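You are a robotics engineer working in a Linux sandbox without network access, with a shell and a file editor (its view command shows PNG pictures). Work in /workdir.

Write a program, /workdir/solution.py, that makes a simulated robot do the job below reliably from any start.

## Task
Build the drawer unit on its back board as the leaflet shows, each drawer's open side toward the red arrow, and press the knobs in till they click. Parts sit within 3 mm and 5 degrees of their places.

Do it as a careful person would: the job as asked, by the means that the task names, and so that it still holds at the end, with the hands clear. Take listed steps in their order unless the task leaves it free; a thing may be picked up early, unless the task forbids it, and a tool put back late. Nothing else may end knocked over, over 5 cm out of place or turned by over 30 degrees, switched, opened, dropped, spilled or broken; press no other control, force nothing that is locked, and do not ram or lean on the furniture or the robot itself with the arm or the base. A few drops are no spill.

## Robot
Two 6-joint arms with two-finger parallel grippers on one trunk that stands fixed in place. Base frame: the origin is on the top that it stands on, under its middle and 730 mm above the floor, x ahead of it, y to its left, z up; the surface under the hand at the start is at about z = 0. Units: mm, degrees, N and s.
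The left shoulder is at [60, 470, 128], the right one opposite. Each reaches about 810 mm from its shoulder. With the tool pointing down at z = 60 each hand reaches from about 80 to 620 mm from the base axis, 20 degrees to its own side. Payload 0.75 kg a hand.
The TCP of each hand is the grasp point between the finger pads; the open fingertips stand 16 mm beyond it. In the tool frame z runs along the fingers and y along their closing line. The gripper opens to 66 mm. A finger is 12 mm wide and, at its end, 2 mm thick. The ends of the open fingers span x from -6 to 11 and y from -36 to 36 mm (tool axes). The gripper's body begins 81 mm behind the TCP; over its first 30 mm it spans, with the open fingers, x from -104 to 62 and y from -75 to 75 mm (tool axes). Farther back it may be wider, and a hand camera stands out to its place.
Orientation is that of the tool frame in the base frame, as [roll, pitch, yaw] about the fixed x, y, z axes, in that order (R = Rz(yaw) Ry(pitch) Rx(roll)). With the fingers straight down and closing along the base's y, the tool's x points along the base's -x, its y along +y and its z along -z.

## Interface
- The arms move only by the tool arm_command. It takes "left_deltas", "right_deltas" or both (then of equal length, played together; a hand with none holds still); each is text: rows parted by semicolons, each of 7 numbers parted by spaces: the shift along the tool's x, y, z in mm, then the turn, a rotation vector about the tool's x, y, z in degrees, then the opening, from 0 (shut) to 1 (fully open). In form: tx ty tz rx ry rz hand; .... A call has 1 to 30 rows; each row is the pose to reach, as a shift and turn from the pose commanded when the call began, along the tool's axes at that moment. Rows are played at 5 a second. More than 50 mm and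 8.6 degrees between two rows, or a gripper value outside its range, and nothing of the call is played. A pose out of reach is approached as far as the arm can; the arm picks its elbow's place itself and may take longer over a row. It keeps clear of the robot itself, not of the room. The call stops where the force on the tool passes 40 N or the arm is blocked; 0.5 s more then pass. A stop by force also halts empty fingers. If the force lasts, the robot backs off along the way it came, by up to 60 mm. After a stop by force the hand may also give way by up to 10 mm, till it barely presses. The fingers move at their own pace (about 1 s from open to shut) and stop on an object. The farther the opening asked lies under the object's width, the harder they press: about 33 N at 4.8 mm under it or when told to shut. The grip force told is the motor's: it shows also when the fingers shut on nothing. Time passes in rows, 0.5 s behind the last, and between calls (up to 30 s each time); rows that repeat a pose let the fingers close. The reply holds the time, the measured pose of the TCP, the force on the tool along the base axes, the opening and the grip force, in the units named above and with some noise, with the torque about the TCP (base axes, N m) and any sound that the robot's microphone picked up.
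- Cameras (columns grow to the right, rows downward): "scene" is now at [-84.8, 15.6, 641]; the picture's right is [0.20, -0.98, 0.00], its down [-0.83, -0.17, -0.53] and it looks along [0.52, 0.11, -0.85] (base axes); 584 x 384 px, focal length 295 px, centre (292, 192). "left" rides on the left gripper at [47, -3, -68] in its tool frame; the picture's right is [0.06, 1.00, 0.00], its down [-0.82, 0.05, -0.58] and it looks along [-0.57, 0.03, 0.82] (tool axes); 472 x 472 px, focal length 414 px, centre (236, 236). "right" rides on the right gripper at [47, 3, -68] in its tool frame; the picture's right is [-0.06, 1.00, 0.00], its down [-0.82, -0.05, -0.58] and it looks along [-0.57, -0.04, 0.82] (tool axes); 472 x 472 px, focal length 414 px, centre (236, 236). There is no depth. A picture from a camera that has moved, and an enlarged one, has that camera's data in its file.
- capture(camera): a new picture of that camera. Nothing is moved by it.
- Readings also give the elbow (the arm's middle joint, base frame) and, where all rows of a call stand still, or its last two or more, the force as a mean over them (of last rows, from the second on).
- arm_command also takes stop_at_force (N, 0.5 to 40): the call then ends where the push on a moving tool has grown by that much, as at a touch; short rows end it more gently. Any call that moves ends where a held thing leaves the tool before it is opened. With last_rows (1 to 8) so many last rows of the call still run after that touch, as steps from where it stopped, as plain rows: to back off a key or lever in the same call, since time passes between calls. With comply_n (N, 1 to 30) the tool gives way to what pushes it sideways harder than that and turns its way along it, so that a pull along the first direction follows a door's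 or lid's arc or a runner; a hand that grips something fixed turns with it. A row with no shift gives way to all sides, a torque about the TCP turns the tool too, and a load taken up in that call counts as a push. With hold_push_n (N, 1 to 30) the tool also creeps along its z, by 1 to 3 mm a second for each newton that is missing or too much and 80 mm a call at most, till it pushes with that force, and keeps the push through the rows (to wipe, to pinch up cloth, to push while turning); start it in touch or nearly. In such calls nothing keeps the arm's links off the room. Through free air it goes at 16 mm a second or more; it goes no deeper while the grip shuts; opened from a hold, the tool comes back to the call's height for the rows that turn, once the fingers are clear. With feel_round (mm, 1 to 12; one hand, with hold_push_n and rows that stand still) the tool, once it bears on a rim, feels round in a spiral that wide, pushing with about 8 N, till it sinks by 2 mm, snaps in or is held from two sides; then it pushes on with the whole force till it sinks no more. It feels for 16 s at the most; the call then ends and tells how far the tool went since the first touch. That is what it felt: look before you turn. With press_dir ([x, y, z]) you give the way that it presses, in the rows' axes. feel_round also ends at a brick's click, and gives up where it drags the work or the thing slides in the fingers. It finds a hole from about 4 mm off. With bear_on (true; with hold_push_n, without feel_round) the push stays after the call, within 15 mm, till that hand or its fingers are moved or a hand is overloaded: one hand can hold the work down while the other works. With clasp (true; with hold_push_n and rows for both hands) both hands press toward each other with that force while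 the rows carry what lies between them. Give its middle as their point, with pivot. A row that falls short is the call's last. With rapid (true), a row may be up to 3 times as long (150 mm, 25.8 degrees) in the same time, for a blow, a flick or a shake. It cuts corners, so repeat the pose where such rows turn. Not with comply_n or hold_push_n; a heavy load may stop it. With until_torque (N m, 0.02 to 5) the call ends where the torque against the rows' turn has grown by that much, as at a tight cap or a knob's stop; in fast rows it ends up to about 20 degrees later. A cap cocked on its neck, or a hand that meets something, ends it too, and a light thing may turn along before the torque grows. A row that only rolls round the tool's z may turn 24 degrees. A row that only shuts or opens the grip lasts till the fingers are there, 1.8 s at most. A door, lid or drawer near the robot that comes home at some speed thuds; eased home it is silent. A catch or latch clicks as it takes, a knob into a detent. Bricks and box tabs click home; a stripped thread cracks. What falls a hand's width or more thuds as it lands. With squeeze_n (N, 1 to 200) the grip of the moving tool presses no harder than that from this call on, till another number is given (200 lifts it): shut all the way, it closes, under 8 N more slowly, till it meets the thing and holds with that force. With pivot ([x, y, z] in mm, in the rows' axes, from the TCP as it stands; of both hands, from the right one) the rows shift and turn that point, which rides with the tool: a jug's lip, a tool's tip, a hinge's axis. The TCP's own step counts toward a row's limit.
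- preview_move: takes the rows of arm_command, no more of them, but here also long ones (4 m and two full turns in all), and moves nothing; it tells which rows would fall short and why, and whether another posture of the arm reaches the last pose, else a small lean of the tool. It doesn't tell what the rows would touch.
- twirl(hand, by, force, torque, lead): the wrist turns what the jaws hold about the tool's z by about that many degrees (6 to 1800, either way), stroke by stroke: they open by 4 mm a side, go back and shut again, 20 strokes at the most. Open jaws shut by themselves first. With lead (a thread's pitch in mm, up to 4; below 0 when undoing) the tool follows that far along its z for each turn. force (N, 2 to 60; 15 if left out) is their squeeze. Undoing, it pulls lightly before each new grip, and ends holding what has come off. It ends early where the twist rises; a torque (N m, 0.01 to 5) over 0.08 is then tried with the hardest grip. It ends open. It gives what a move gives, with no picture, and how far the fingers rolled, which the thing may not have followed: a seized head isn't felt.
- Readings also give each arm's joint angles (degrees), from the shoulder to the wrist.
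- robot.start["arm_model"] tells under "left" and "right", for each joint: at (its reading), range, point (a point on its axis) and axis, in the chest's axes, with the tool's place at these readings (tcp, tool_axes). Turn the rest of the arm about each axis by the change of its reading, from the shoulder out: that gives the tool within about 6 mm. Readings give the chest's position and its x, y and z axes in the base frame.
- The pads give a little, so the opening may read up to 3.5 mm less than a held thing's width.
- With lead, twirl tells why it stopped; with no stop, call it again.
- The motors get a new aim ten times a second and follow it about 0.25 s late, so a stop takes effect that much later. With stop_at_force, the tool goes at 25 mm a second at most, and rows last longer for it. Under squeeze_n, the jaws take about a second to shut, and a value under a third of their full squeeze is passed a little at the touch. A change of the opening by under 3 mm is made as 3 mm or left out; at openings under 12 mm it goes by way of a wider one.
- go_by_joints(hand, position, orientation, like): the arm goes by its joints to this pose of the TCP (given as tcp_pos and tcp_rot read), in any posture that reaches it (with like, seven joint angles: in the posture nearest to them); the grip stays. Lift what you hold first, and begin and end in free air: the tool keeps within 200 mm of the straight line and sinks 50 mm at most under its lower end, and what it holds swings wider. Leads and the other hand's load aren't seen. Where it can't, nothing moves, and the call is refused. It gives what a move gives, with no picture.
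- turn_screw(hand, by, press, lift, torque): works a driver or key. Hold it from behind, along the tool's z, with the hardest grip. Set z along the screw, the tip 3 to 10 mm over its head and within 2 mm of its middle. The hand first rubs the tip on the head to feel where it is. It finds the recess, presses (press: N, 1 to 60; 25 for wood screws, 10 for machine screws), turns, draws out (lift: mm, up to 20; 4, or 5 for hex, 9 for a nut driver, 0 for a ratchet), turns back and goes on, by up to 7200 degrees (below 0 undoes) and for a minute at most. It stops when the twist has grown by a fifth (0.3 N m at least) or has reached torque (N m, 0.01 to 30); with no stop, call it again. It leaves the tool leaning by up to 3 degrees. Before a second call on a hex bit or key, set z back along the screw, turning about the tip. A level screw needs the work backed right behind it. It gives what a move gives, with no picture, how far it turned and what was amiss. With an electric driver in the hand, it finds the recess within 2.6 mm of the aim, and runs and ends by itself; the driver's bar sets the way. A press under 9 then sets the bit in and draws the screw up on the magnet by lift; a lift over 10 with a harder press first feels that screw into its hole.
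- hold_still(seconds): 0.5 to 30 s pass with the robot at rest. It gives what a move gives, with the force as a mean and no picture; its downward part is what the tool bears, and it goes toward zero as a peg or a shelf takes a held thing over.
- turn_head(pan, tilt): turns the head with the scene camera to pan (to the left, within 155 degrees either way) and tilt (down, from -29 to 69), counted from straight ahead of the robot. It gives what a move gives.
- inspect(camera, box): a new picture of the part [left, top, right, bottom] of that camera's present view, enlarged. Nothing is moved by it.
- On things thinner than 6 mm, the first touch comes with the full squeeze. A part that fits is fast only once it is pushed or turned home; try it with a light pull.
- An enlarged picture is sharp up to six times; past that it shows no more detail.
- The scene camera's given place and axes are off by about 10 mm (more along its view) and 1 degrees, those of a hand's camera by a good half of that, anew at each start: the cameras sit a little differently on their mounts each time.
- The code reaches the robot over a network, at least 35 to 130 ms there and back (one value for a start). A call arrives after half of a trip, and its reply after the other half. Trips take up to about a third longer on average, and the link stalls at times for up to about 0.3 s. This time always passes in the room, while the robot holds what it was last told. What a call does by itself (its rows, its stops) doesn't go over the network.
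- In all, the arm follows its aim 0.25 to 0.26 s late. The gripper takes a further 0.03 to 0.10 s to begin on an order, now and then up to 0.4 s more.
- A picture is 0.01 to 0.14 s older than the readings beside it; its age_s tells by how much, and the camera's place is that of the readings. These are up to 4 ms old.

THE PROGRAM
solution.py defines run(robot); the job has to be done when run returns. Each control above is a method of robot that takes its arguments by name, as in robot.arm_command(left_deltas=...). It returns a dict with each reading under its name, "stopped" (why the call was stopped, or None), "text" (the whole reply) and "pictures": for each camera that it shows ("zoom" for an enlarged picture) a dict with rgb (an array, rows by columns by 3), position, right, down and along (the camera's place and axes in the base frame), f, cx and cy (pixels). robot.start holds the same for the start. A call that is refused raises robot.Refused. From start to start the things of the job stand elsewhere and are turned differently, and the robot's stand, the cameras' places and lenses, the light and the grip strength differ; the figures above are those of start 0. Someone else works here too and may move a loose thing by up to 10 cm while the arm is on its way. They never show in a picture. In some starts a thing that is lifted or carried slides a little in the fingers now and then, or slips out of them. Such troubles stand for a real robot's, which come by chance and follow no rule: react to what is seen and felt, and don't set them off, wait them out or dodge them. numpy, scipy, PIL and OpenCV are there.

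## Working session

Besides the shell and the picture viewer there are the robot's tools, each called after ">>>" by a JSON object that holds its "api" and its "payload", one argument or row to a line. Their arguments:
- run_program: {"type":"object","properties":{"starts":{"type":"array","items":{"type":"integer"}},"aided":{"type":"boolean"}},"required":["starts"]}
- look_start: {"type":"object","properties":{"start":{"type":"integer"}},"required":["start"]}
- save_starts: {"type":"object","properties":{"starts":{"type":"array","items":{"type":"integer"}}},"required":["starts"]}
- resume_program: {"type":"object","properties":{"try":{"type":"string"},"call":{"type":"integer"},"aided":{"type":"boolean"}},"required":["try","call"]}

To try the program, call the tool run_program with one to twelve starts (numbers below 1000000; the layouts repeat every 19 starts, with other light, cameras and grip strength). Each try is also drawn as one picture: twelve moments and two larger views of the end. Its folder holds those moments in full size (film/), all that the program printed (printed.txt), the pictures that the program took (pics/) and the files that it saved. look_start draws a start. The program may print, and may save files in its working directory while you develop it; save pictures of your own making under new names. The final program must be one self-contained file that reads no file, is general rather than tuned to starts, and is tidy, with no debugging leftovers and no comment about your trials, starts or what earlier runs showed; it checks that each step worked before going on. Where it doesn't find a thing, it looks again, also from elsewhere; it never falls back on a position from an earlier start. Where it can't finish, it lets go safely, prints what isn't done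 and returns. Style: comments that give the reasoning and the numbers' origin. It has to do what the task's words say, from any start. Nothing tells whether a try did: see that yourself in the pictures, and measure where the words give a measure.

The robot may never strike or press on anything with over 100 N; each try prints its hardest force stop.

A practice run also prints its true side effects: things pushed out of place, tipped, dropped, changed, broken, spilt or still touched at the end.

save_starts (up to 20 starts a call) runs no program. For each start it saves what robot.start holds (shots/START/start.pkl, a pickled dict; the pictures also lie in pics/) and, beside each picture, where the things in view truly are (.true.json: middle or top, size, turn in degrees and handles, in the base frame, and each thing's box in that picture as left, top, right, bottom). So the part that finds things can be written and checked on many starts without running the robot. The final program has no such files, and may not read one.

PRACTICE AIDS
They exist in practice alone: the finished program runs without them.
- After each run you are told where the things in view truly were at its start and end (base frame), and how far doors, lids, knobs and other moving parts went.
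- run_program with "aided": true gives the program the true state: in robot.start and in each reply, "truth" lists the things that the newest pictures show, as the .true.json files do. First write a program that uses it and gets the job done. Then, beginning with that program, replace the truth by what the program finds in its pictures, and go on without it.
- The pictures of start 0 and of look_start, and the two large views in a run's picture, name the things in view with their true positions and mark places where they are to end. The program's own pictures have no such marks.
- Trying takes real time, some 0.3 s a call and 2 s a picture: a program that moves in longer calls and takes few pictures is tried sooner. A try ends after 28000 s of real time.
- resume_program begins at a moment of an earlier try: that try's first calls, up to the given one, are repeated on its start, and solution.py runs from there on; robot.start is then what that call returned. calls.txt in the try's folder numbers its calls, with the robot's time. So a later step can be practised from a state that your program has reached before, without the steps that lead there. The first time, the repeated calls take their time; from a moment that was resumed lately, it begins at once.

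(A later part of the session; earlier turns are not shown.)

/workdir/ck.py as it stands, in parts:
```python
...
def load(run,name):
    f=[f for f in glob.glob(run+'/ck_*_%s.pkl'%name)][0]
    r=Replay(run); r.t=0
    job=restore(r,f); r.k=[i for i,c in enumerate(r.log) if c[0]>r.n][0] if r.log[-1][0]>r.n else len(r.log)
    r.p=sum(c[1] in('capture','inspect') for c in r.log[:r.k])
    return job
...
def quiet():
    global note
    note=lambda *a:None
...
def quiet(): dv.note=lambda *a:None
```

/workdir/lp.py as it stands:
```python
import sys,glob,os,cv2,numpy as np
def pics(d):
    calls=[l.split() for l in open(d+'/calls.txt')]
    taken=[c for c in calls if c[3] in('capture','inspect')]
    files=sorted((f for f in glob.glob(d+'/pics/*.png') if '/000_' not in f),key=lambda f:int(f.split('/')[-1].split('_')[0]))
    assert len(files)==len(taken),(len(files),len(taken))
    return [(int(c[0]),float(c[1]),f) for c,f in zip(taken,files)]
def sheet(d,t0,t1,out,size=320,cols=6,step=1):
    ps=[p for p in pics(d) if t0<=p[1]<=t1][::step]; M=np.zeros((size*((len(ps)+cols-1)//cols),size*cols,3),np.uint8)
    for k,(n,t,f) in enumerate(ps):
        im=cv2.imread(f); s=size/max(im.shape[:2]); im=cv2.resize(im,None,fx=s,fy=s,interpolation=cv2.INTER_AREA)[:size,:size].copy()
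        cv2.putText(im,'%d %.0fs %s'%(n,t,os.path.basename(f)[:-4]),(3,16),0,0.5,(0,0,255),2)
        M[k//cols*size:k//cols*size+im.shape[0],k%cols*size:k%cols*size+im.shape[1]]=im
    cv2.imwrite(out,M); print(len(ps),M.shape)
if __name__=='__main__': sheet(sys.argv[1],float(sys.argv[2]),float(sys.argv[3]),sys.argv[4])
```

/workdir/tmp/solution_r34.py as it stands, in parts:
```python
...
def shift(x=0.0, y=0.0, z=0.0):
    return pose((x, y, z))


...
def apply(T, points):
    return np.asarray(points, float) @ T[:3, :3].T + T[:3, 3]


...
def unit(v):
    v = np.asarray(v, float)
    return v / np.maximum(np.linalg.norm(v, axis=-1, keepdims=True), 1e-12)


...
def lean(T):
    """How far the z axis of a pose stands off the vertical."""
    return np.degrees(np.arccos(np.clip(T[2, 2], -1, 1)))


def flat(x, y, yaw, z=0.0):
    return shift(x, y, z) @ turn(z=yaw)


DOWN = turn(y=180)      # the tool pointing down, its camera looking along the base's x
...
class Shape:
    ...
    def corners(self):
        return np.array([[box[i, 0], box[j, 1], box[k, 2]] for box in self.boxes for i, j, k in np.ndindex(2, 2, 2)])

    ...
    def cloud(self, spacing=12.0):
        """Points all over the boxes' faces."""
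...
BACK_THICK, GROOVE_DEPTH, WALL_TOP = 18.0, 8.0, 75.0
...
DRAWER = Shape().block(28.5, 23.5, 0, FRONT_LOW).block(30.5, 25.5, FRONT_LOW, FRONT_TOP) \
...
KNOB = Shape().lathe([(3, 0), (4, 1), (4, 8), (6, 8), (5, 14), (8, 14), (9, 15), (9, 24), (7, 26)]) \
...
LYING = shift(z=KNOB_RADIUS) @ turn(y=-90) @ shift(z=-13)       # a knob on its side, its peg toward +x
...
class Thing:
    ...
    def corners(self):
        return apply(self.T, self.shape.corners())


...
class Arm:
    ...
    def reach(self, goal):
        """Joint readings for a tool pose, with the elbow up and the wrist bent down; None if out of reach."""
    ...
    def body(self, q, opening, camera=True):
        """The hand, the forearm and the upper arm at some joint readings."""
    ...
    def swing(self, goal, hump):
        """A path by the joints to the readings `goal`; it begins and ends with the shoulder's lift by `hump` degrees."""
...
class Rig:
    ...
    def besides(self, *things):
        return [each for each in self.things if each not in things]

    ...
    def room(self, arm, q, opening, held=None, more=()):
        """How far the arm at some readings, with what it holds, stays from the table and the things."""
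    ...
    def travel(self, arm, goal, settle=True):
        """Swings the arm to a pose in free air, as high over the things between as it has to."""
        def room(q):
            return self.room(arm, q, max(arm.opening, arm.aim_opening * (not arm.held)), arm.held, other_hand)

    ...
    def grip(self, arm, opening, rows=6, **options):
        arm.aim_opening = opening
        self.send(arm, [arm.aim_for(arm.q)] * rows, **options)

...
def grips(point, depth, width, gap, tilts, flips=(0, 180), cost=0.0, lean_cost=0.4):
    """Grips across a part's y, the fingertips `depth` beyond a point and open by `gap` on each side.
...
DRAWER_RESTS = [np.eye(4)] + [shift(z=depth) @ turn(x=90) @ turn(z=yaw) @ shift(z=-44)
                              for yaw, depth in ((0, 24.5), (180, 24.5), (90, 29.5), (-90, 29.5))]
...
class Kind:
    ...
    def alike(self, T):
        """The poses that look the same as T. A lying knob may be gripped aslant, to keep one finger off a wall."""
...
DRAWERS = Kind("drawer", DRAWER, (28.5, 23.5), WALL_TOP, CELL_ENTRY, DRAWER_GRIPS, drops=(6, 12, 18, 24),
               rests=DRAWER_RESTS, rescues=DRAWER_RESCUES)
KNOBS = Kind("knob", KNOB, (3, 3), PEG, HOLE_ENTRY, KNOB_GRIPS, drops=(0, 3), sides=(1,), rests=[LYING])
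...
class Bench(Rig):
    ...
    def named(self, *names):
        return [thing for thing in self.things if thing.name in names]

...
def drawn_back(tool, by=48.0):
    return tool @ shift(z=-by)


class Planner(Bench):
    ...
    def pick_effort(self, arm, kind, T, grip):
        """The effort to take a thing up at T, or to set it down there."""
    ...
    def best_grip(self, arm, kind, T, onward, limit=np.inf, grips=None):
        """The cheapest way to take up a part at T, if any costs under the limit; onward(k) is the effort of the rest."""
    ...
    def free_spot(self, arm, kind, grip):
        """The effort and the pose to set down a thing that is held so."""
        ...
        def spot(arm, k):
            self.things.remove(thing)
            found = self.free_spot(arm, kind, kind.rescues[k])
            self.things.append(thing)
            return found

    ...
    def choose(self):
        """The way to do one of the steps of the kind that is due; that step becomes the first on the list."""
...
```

View /workdir/tmp/a.png

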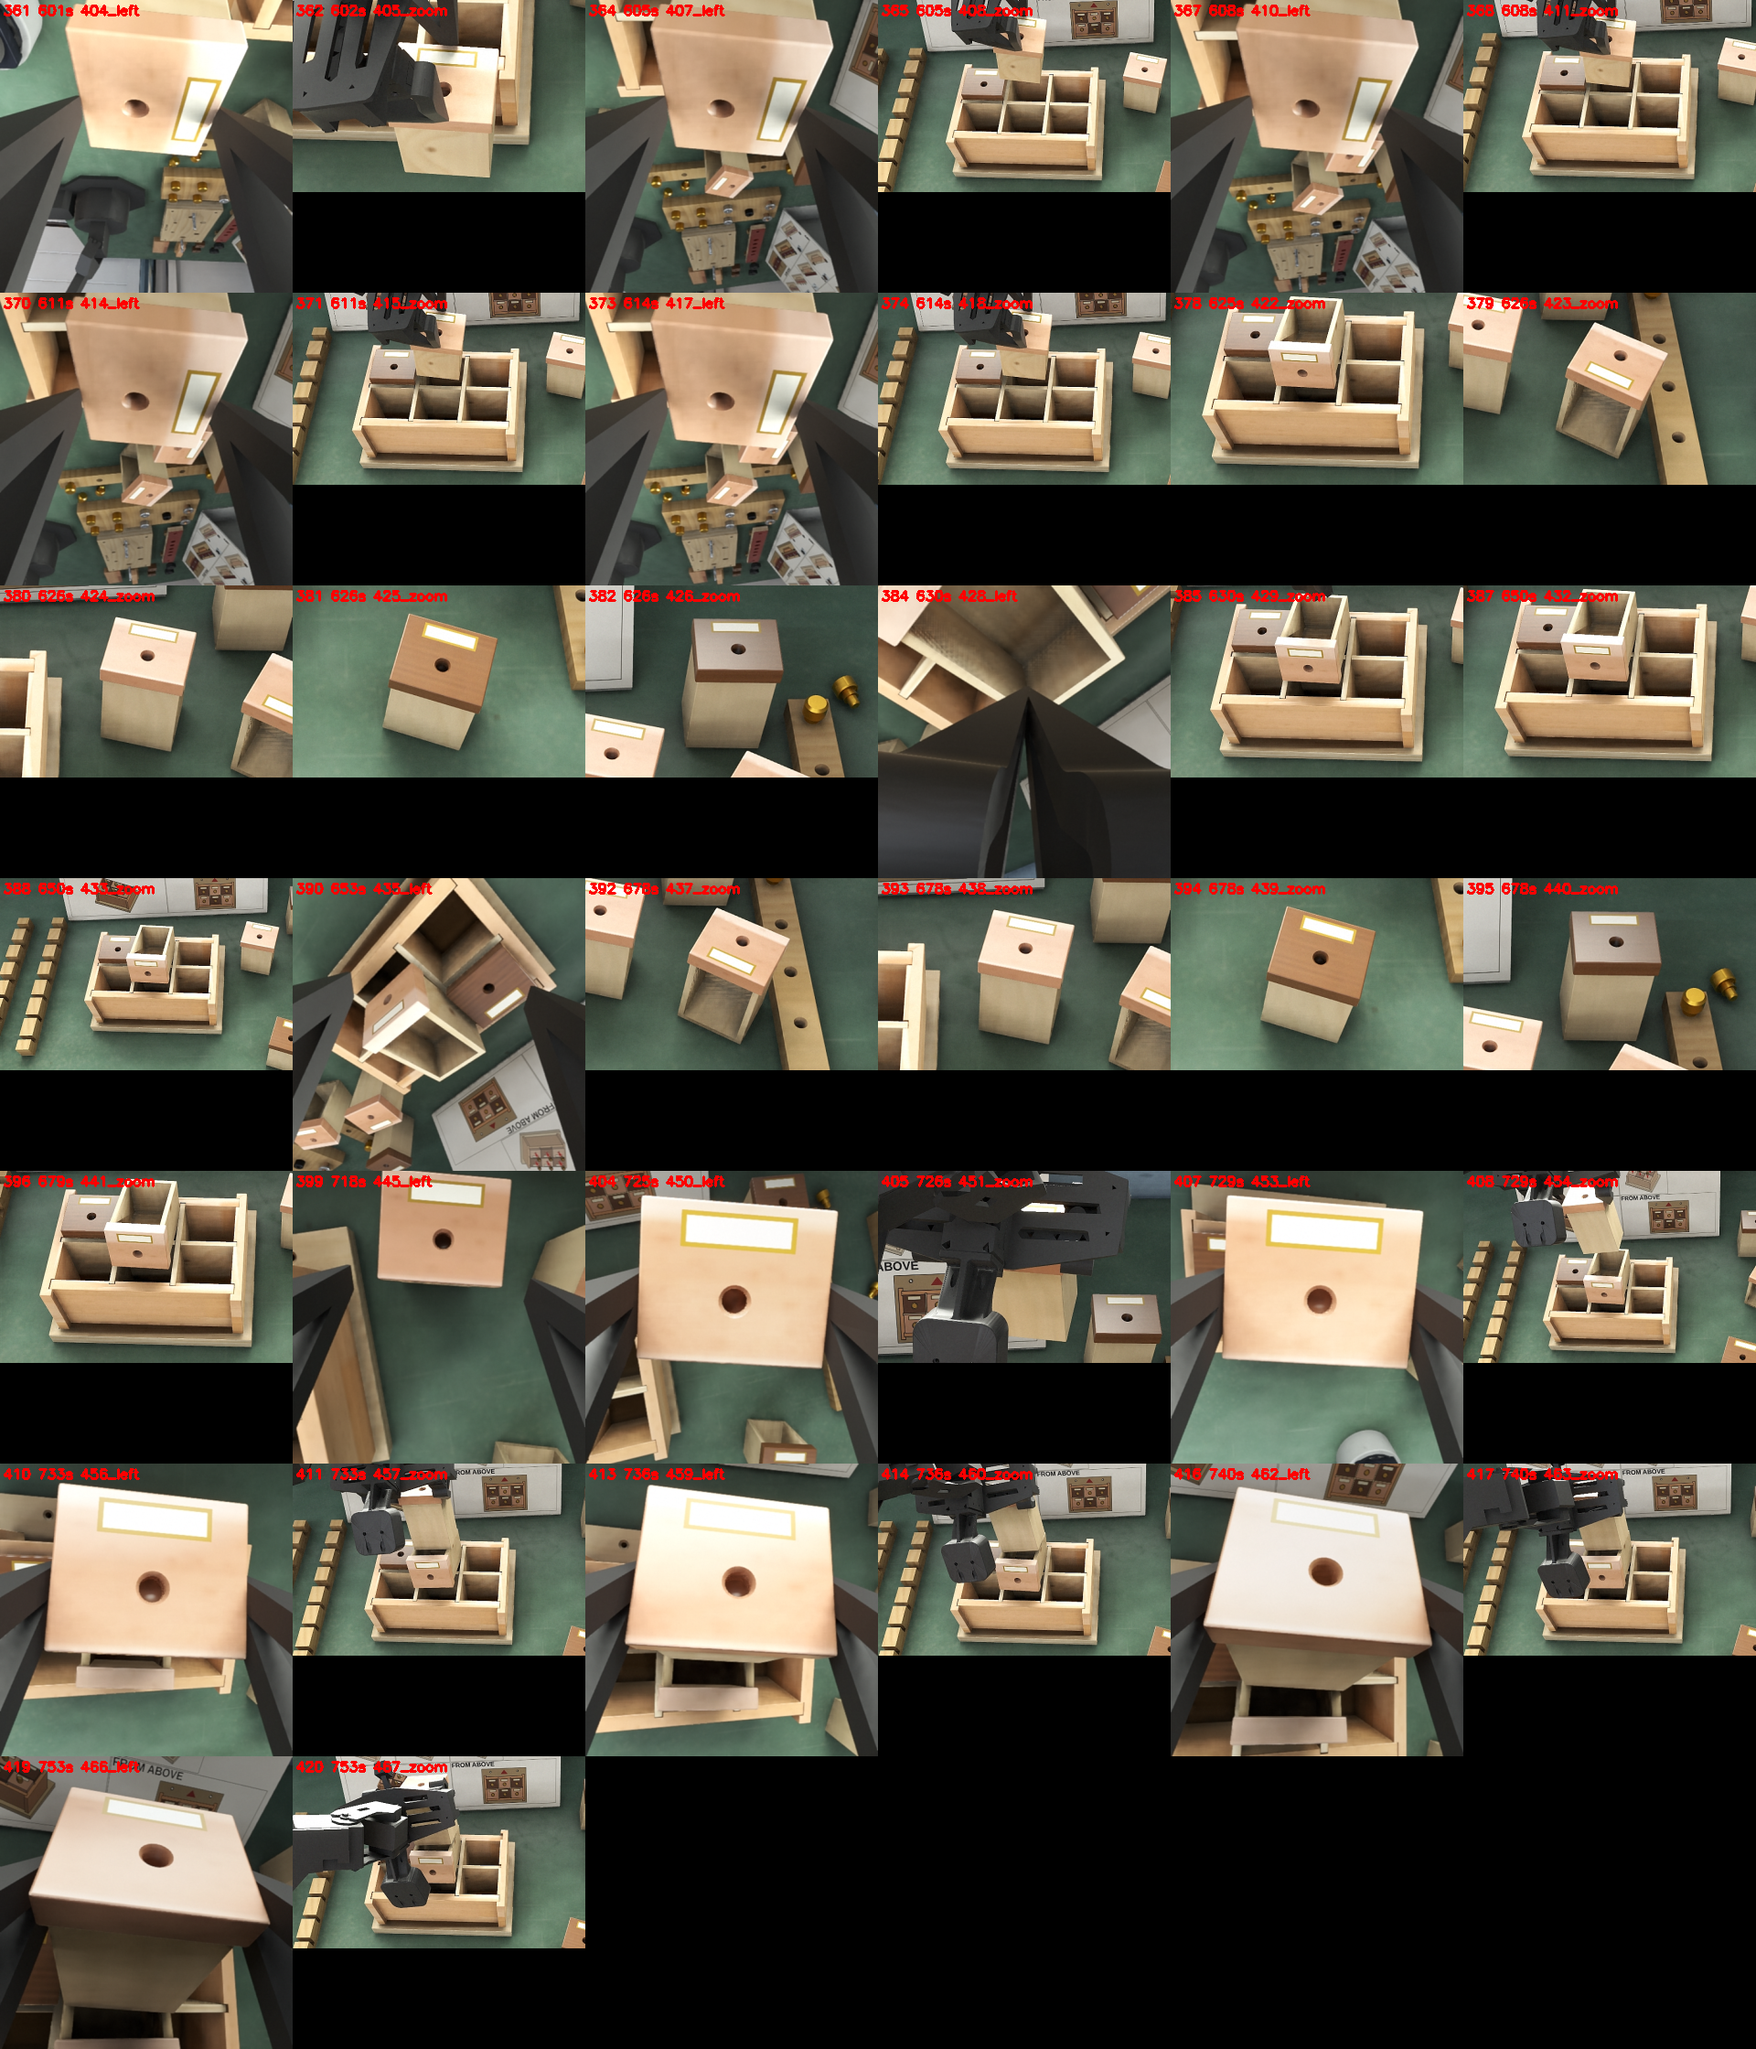

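View /workdir/tmp/b.png

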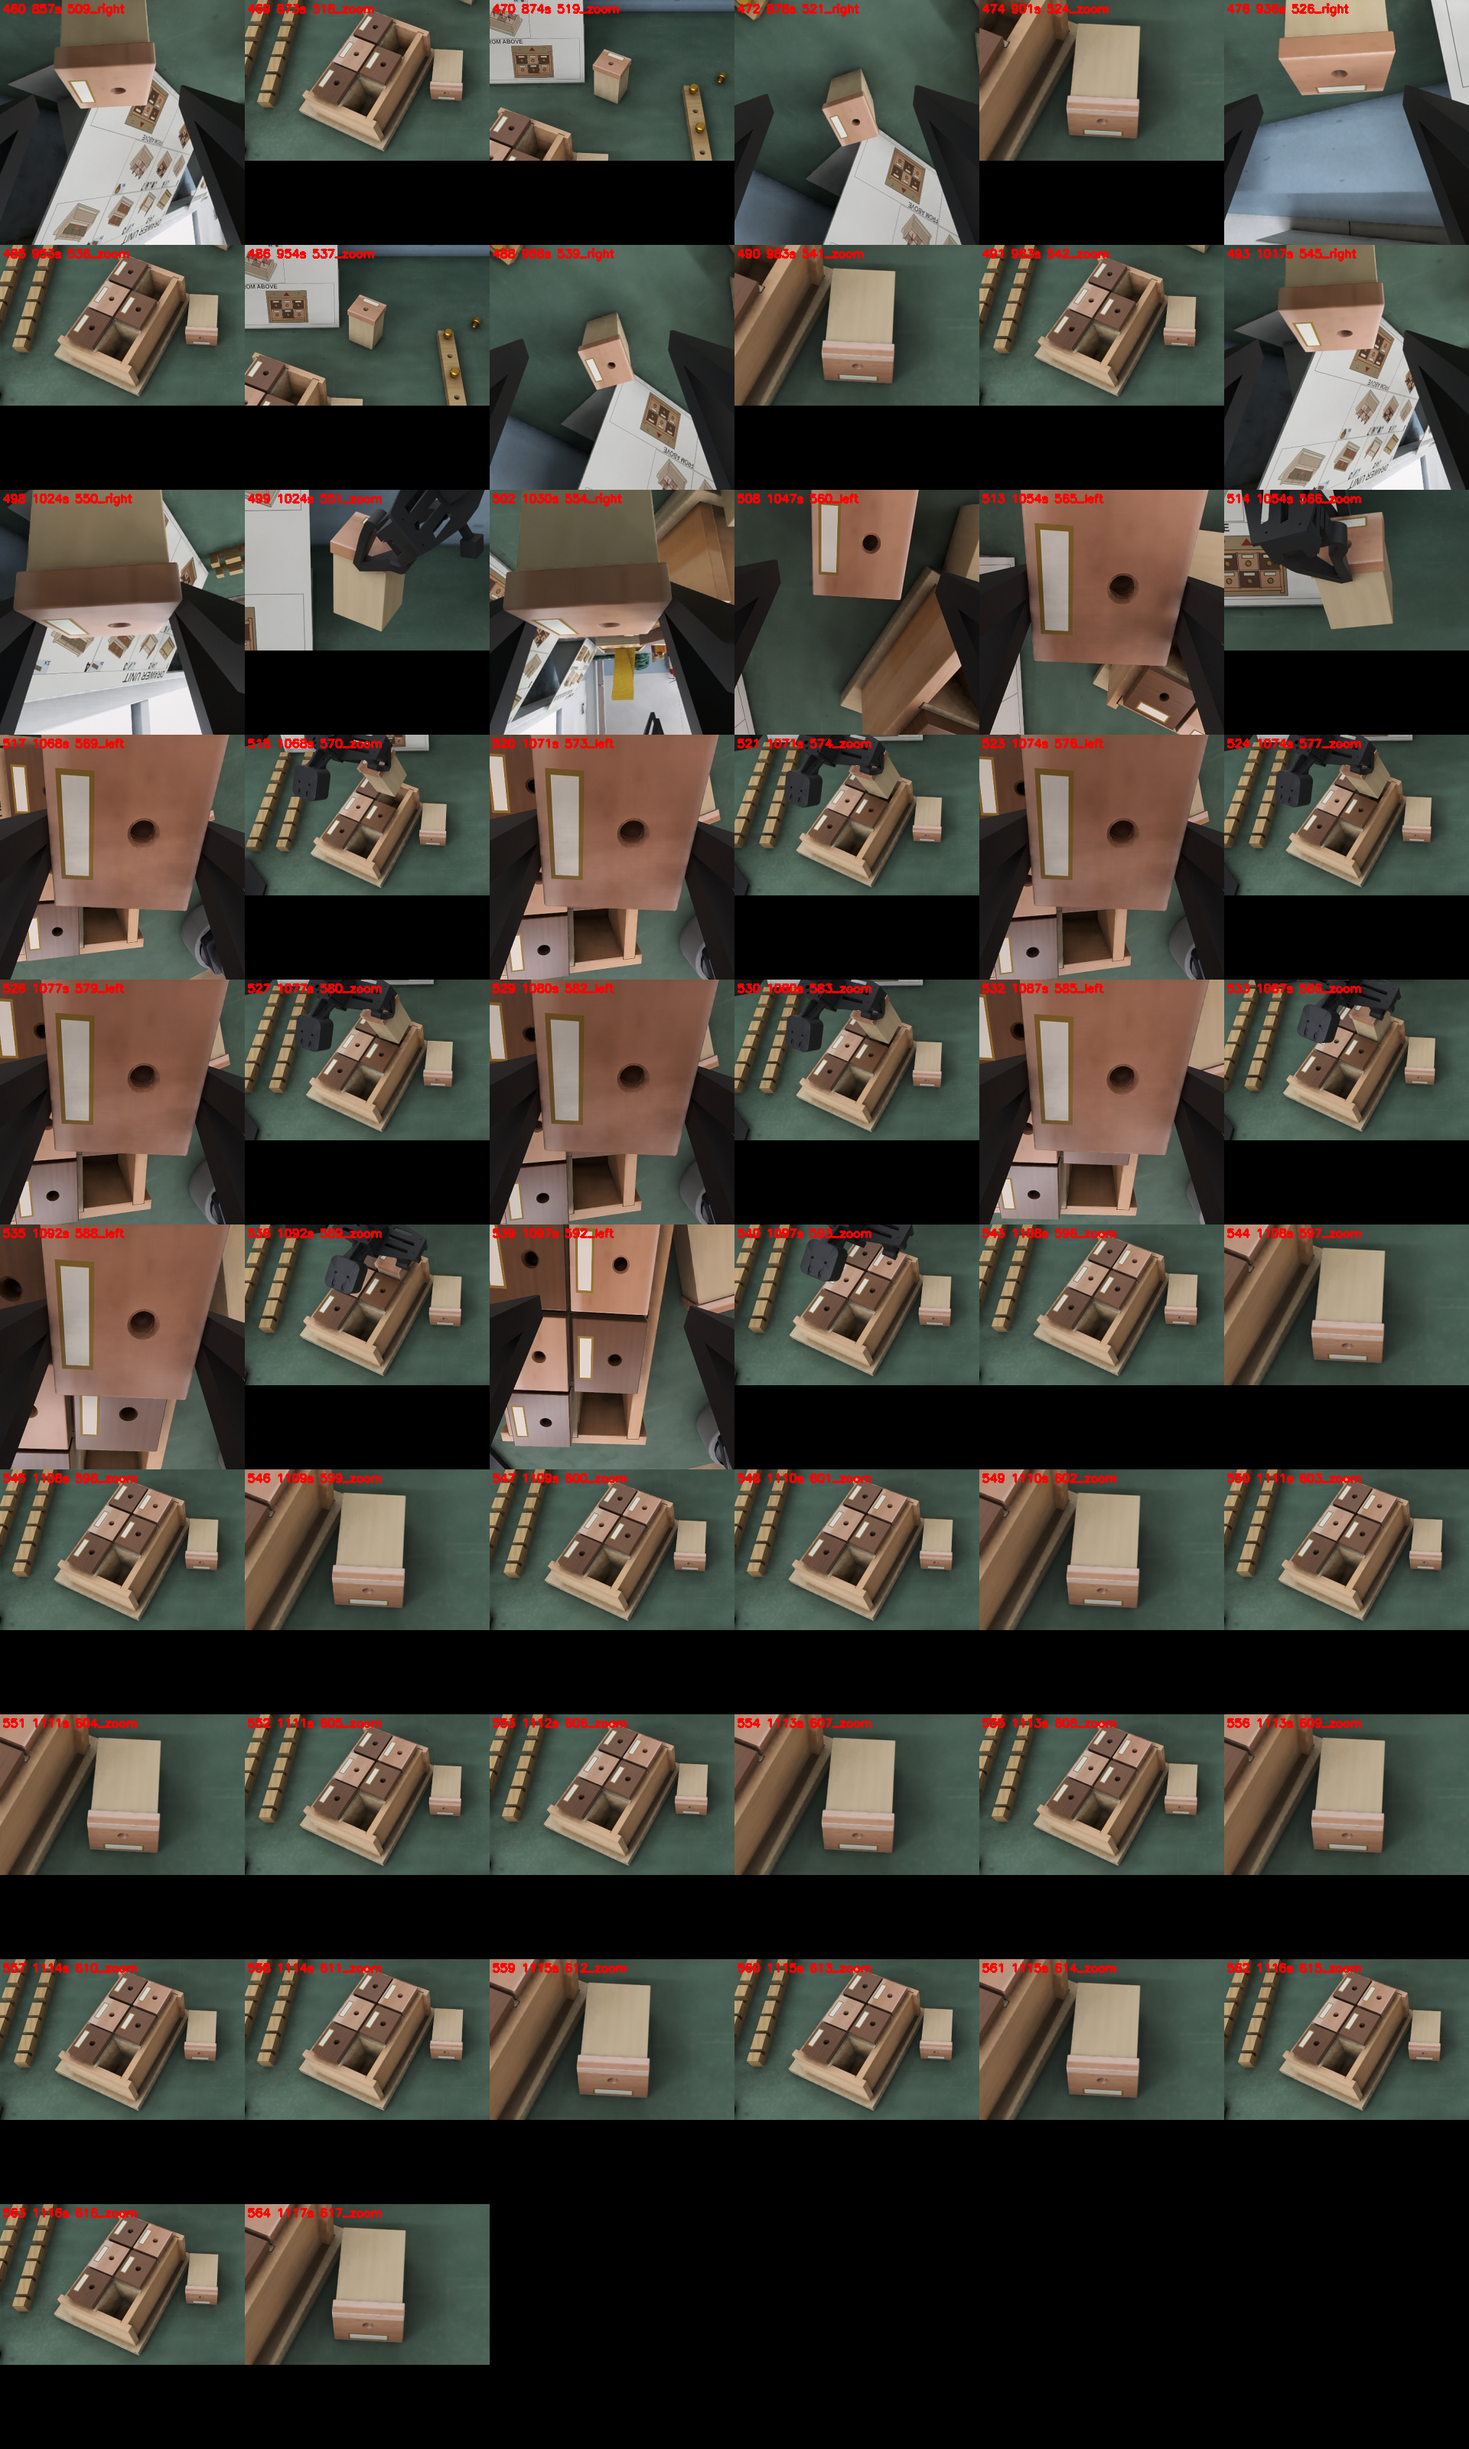

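```bash
cd /workdir && for d in runs/034_start*; do echo $d $(stat -c %y $d/pics/00[1-9]_* 2>/dev/null | head -1 | cut -c12-19) $(stat -c %y $d/printed.txt | cut -c12-19); done; cat > t34.py <<'E'
from ck import *
import time
quiet()
def setup(run,ck,back):
    job=load(run,ck); x,y,a=back
    job.unit.T=flat(x,y,a,BACK_THICK)@shift(y=-12.5)
    for arm in job.arms:
        arm.trim=arm.base; arm.q=arm.reach(shift(*arm.shoulder+[240,0,132])@DOWN); arm.held=None
    return job
def desc(w):
    if not w.arm: return 'none'
    t=w.T@w.grip.aim
    return '%.0f %s thing %s tool %s z %s w %s spot %s'%(w.cost,w.arm.side,w.thing.T[:3,3].round(),t[:3,3].round(),t[:3,2].round(2),w.grip.width,None if w.spot is None else (w.spot[:3,3].round(),round(lean(w.spot))))
def lying_knob(x,y,a): return Thing('knob',KNOB,flat(x,y,a)@LYING)
def sent(job):
    out=[]
    def send(arm,aims,**k): out.append(aims)
    job.send=send; return out
E
cat > t1.py <<'E'
from t34 import *
job=setup('runs/033_start112','s13',(340,158,-90))
print([ (t.name,t.T[:3,3].round()) for t in job.things], job.left.base[:3,3])
job.things=job.besides(*job.named('knob')); out=sent(job)
for a in (-91,89):
  k=lying_knob(107,20,a); job.things.append(k); t=time.time(); w=job.choose(); print(a,desc(w),round(time.time()-t,1))
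  if w.arm:
    arm=w.arm; goal=drawn_back(w.T@w.grip.aim); arm.aim_opening=w.grip.opening; arm.opening=66
    q=arm.reach(goal); print(q.round(), 'room at goal',[round(job.room(arm,q,o),1) for o in (w.grip.opening,66)])
    for hump in (0,6,15,30):
        print(hump,[round(job.room(arm,e,66)) for e in arm.swing(q,hump)])
    try: job.travel(arm,goal); print('travel ok')
    except Trouble as e: print(e)
  job.things.remove(k)
E
export OMP_NUM_THREADS=1 OPENBLAS_NUM_THREADS=1; cat > t2.py <<'E'
from t34 import *
job=setup('runs/031_start61','s15',(292,97,-173))
job.things=job.besides(*job.named('knob')); out=sent(job)
for a in (-65,115):
  k=lying_knob(93,-354,a); job.things.append(k); t=time.time(); w=job.choose(); print(a,desc(w),round(time.time()-t,1))
  arm=job.right
  for g in KNOBS.grips:
    for T in KNOBS.alike(k.T):
      if lean(T@g.aim)>95:
        e=job.pick_effort(arm,KNOBS,T,g)
        if e<np.inf:
          r=[]
          for tool in (T@g.aim,drawn_back(T@g.aim)):
            q=arm.reach(tool); h=arm.body(q,30)[0]; p=apply(h.T,h.shape.cloud())-arm.shoulder
            lo=p[p[:,2]<40]; r.append(round(np.hypot(lo[:,0],lo[:,1]).min()))
          print('   ',round(e),g.cost,g.width,(T@g.aim)[:3,2].round(2),q.round(),r)
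  job.things.remove(k)
E
(timeout 60 python3 t1.py > tmp/o1.txt 2>&1 &  timeout 60 python3 t2.py > tmp/o2.txt 2>&1; wait); cat tmp/o1.txt tmp/o2.txt
```

```text
runs/034_start114 00:00:00 11:14:23
runs/034_start116 00:00:00 11:10:48
runs/034_start118 00:00:00 11:37:03
runs/034_start119 00:00:00 11:32:17
runs/034_start121 00:00:00 12:15:23
runs/034_start123 00:00:00 11:16:49
runs/034_start124 00:00:00 11:27:52
runs/034_start126 00:00:00 11:17:30
runs/034_start128 00:00:00 11:19:23
runs/034_start130 00:00:00 11:12:32
runs/034_start131 00:00:00 11:33:46
runs/034_start132 00:00:00 11:29:23
```

```bash
cd /workdir && export OMP_NUM_THREADS=1 OPENBLAS_NUM_THREADS=1; sed -i 's/w=job.choose()/w=job.plan(job.todo[0],[k])/; s/for a in (-91,89)/for a in (-91,)/; s/for a in (-65,115)/for a in (-65,)/' t1.py t2.py; (timeout 25 python3 -u t1.py > tmp/o1.txt 2>&1 &  timeout 25 python3 -u t2.py > tmp/o2.txt 2>&1; wait); cat tmp/o1.txt tmp/o2.txt; uptime
```

```text
[('pole', array([5., 9., 0.])), ('unit', array([328., 158.,  18.])), ('rack', array([334., 387.,   0.])), ('leaflet', array([505., 134.,   0.])), ('leaflet', array([ 477., -643.,    0.])), ('tray', array([ 323., -373.,    0.])), ('next door', array([ 323., -373.,    0.])), ('strip', array([ 330., -214.,    0.])), ('wall', array([328.,  59.,  10.])), ('wall', array([328., 257.,  10.])), ('knob', array([ 452., -215.,   10.])), ('knob', array([ 129., -286.,    9.])), ('knob', array([ 305., -253.,    9.])), ('knob', array([ 470., -261.,    9.])), ('knob', array([ 341., -252.,    9.]))] [4.69 9.1  0.  ]
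-65 none 0.1
 12:21:50 up 21:27,  0 users,  load average: 1.08, 0.50, 0.53
```

```bash
cd /workdir && export OMP_NUM_THREADS=1 OPENBLAS_NUM_THREADS=1; grep -h -i -m3 "would\b" runs/00*/printed.txt 2>/dev/null | cut -c1-420 | sort | uniq | head -8
cat > t1.py <<'E'
from t34 import *
job=setup('runs/033_start112','s13',(340,158,-90))
job.things=job.besides(*job.named('knob')); out=sent(job); arm=job.left; job.things[0].T=np.eye(4)
for a_ in job.arms: a_.base=a_.trim=np.eye(4); a_.q=a_.reach(shift(*a_.shoulder+[240,0,132])@DOWN)
for a in (-91,89):
  k=lying_knob(107,20,a); job.things.append(k)
  for g in KNOBS.grips[:9]:
    for T in KNOBS.alike(k.T):
      if lean(T@g.aim)>95 and job.pick_effort(arm,KNOBS,T,g)<np.inf:
        goal=drawn_back(T@g.aim); arm.aim_opening=g.opening; arm.opening=66; q=arm.reach(goal)
        try: job.travel(arm,goal); ok='ok'
        except Trouble as e: ok='NO'
        print(a,ok,round(job.pick_effort(arm,KNOBS,T,g)),goal[:3,2].round(2),q.round(),[round(job.room(arm,q,o),1) for o in (g.opening,66)])
        if ok=='NO':
          for hump in (0,10,30): print('    ',hump,[round(job.room(arm,e,66)) for e in arm.swing(q,hump)][-16:])
  job.things.remove(k)
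E
cat > t2.py <<'E'
from t34 import *
job=setup('runs/033_start101','s11',(240,150,-24))
job.things=job.besides(*job.named('drawer'))
def lying(x,y,a,rest,z=0): return Thing('drawer',DRAWER,flat(x,y,a,z)@DRAWER_RESTS[rest],'pale',True)
for a in (87,-93):
  d=lying(245,-3,a,2); print(a,d.T[:3,2].round(2),d.T[:3,1].round(2),d.corners.mean(0).round())
d=lying(245,-3,-93,2); job.things.append(d)
for arm in job.arms:
  t=time.time(); w=job.best_grip(arm,DRAWERS,d.T,lambda k:0,grips=DRAWERS.rescues)._replace(thing=d); print(desc(w),round(time.time()-t,1))
  if w.arm:
    job.things.remove(d); t=time.time(); print(job.free_spot(arm,DRAWERS,w.grip),round(time.time()-t,1)); job.things.append(d)
E
(timeout 20 python3 -u t1.py > tmp/o1.txt 2>&1 &  timeout 20 python3 -u t2.py > tmp/o2.txt 2>&1; wait); cat tmp/o1.txt tmp/o2.txt
```

```text
-91 ok 28 [-0.33 -0.25 -0.91] [ 72.  18. 103.  26.  53. -35.] [30.0, 30.0]
87 [ 1.   -0.05  0.  ] [ 0. -0. -1.] [261.  -4.  24.]
-93 [-1.    0.05  0.  ] [-0.  0. -1.] [229.  -2.  24.]
none 0.0
none 0.0
```

```bash
cd /workdir && python3 lp.py runs/034_start131 1290 1560 tmp/a.png; python3 lp.py runs/034_start118 1500 1562 tmp/b.png; python3 - <<'E'
import cv2,numpy as np
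a=cv2.imread('/workdir/tmp/a.png');b=cv2.imread('/workdir/tmp/b.png')
M=np.r_[a,b]; cv2.imwrite('/workdir/tmp/c.png',cv2.resize(M,None,fx=0.55,fy=0.55,interpolation=cv2.INTER_AREA)); print(M.shape)
E
```

```text
53 (2880, 1920, 3)
10 (640, 1920, 3)
(3520, 1920, 3)
```

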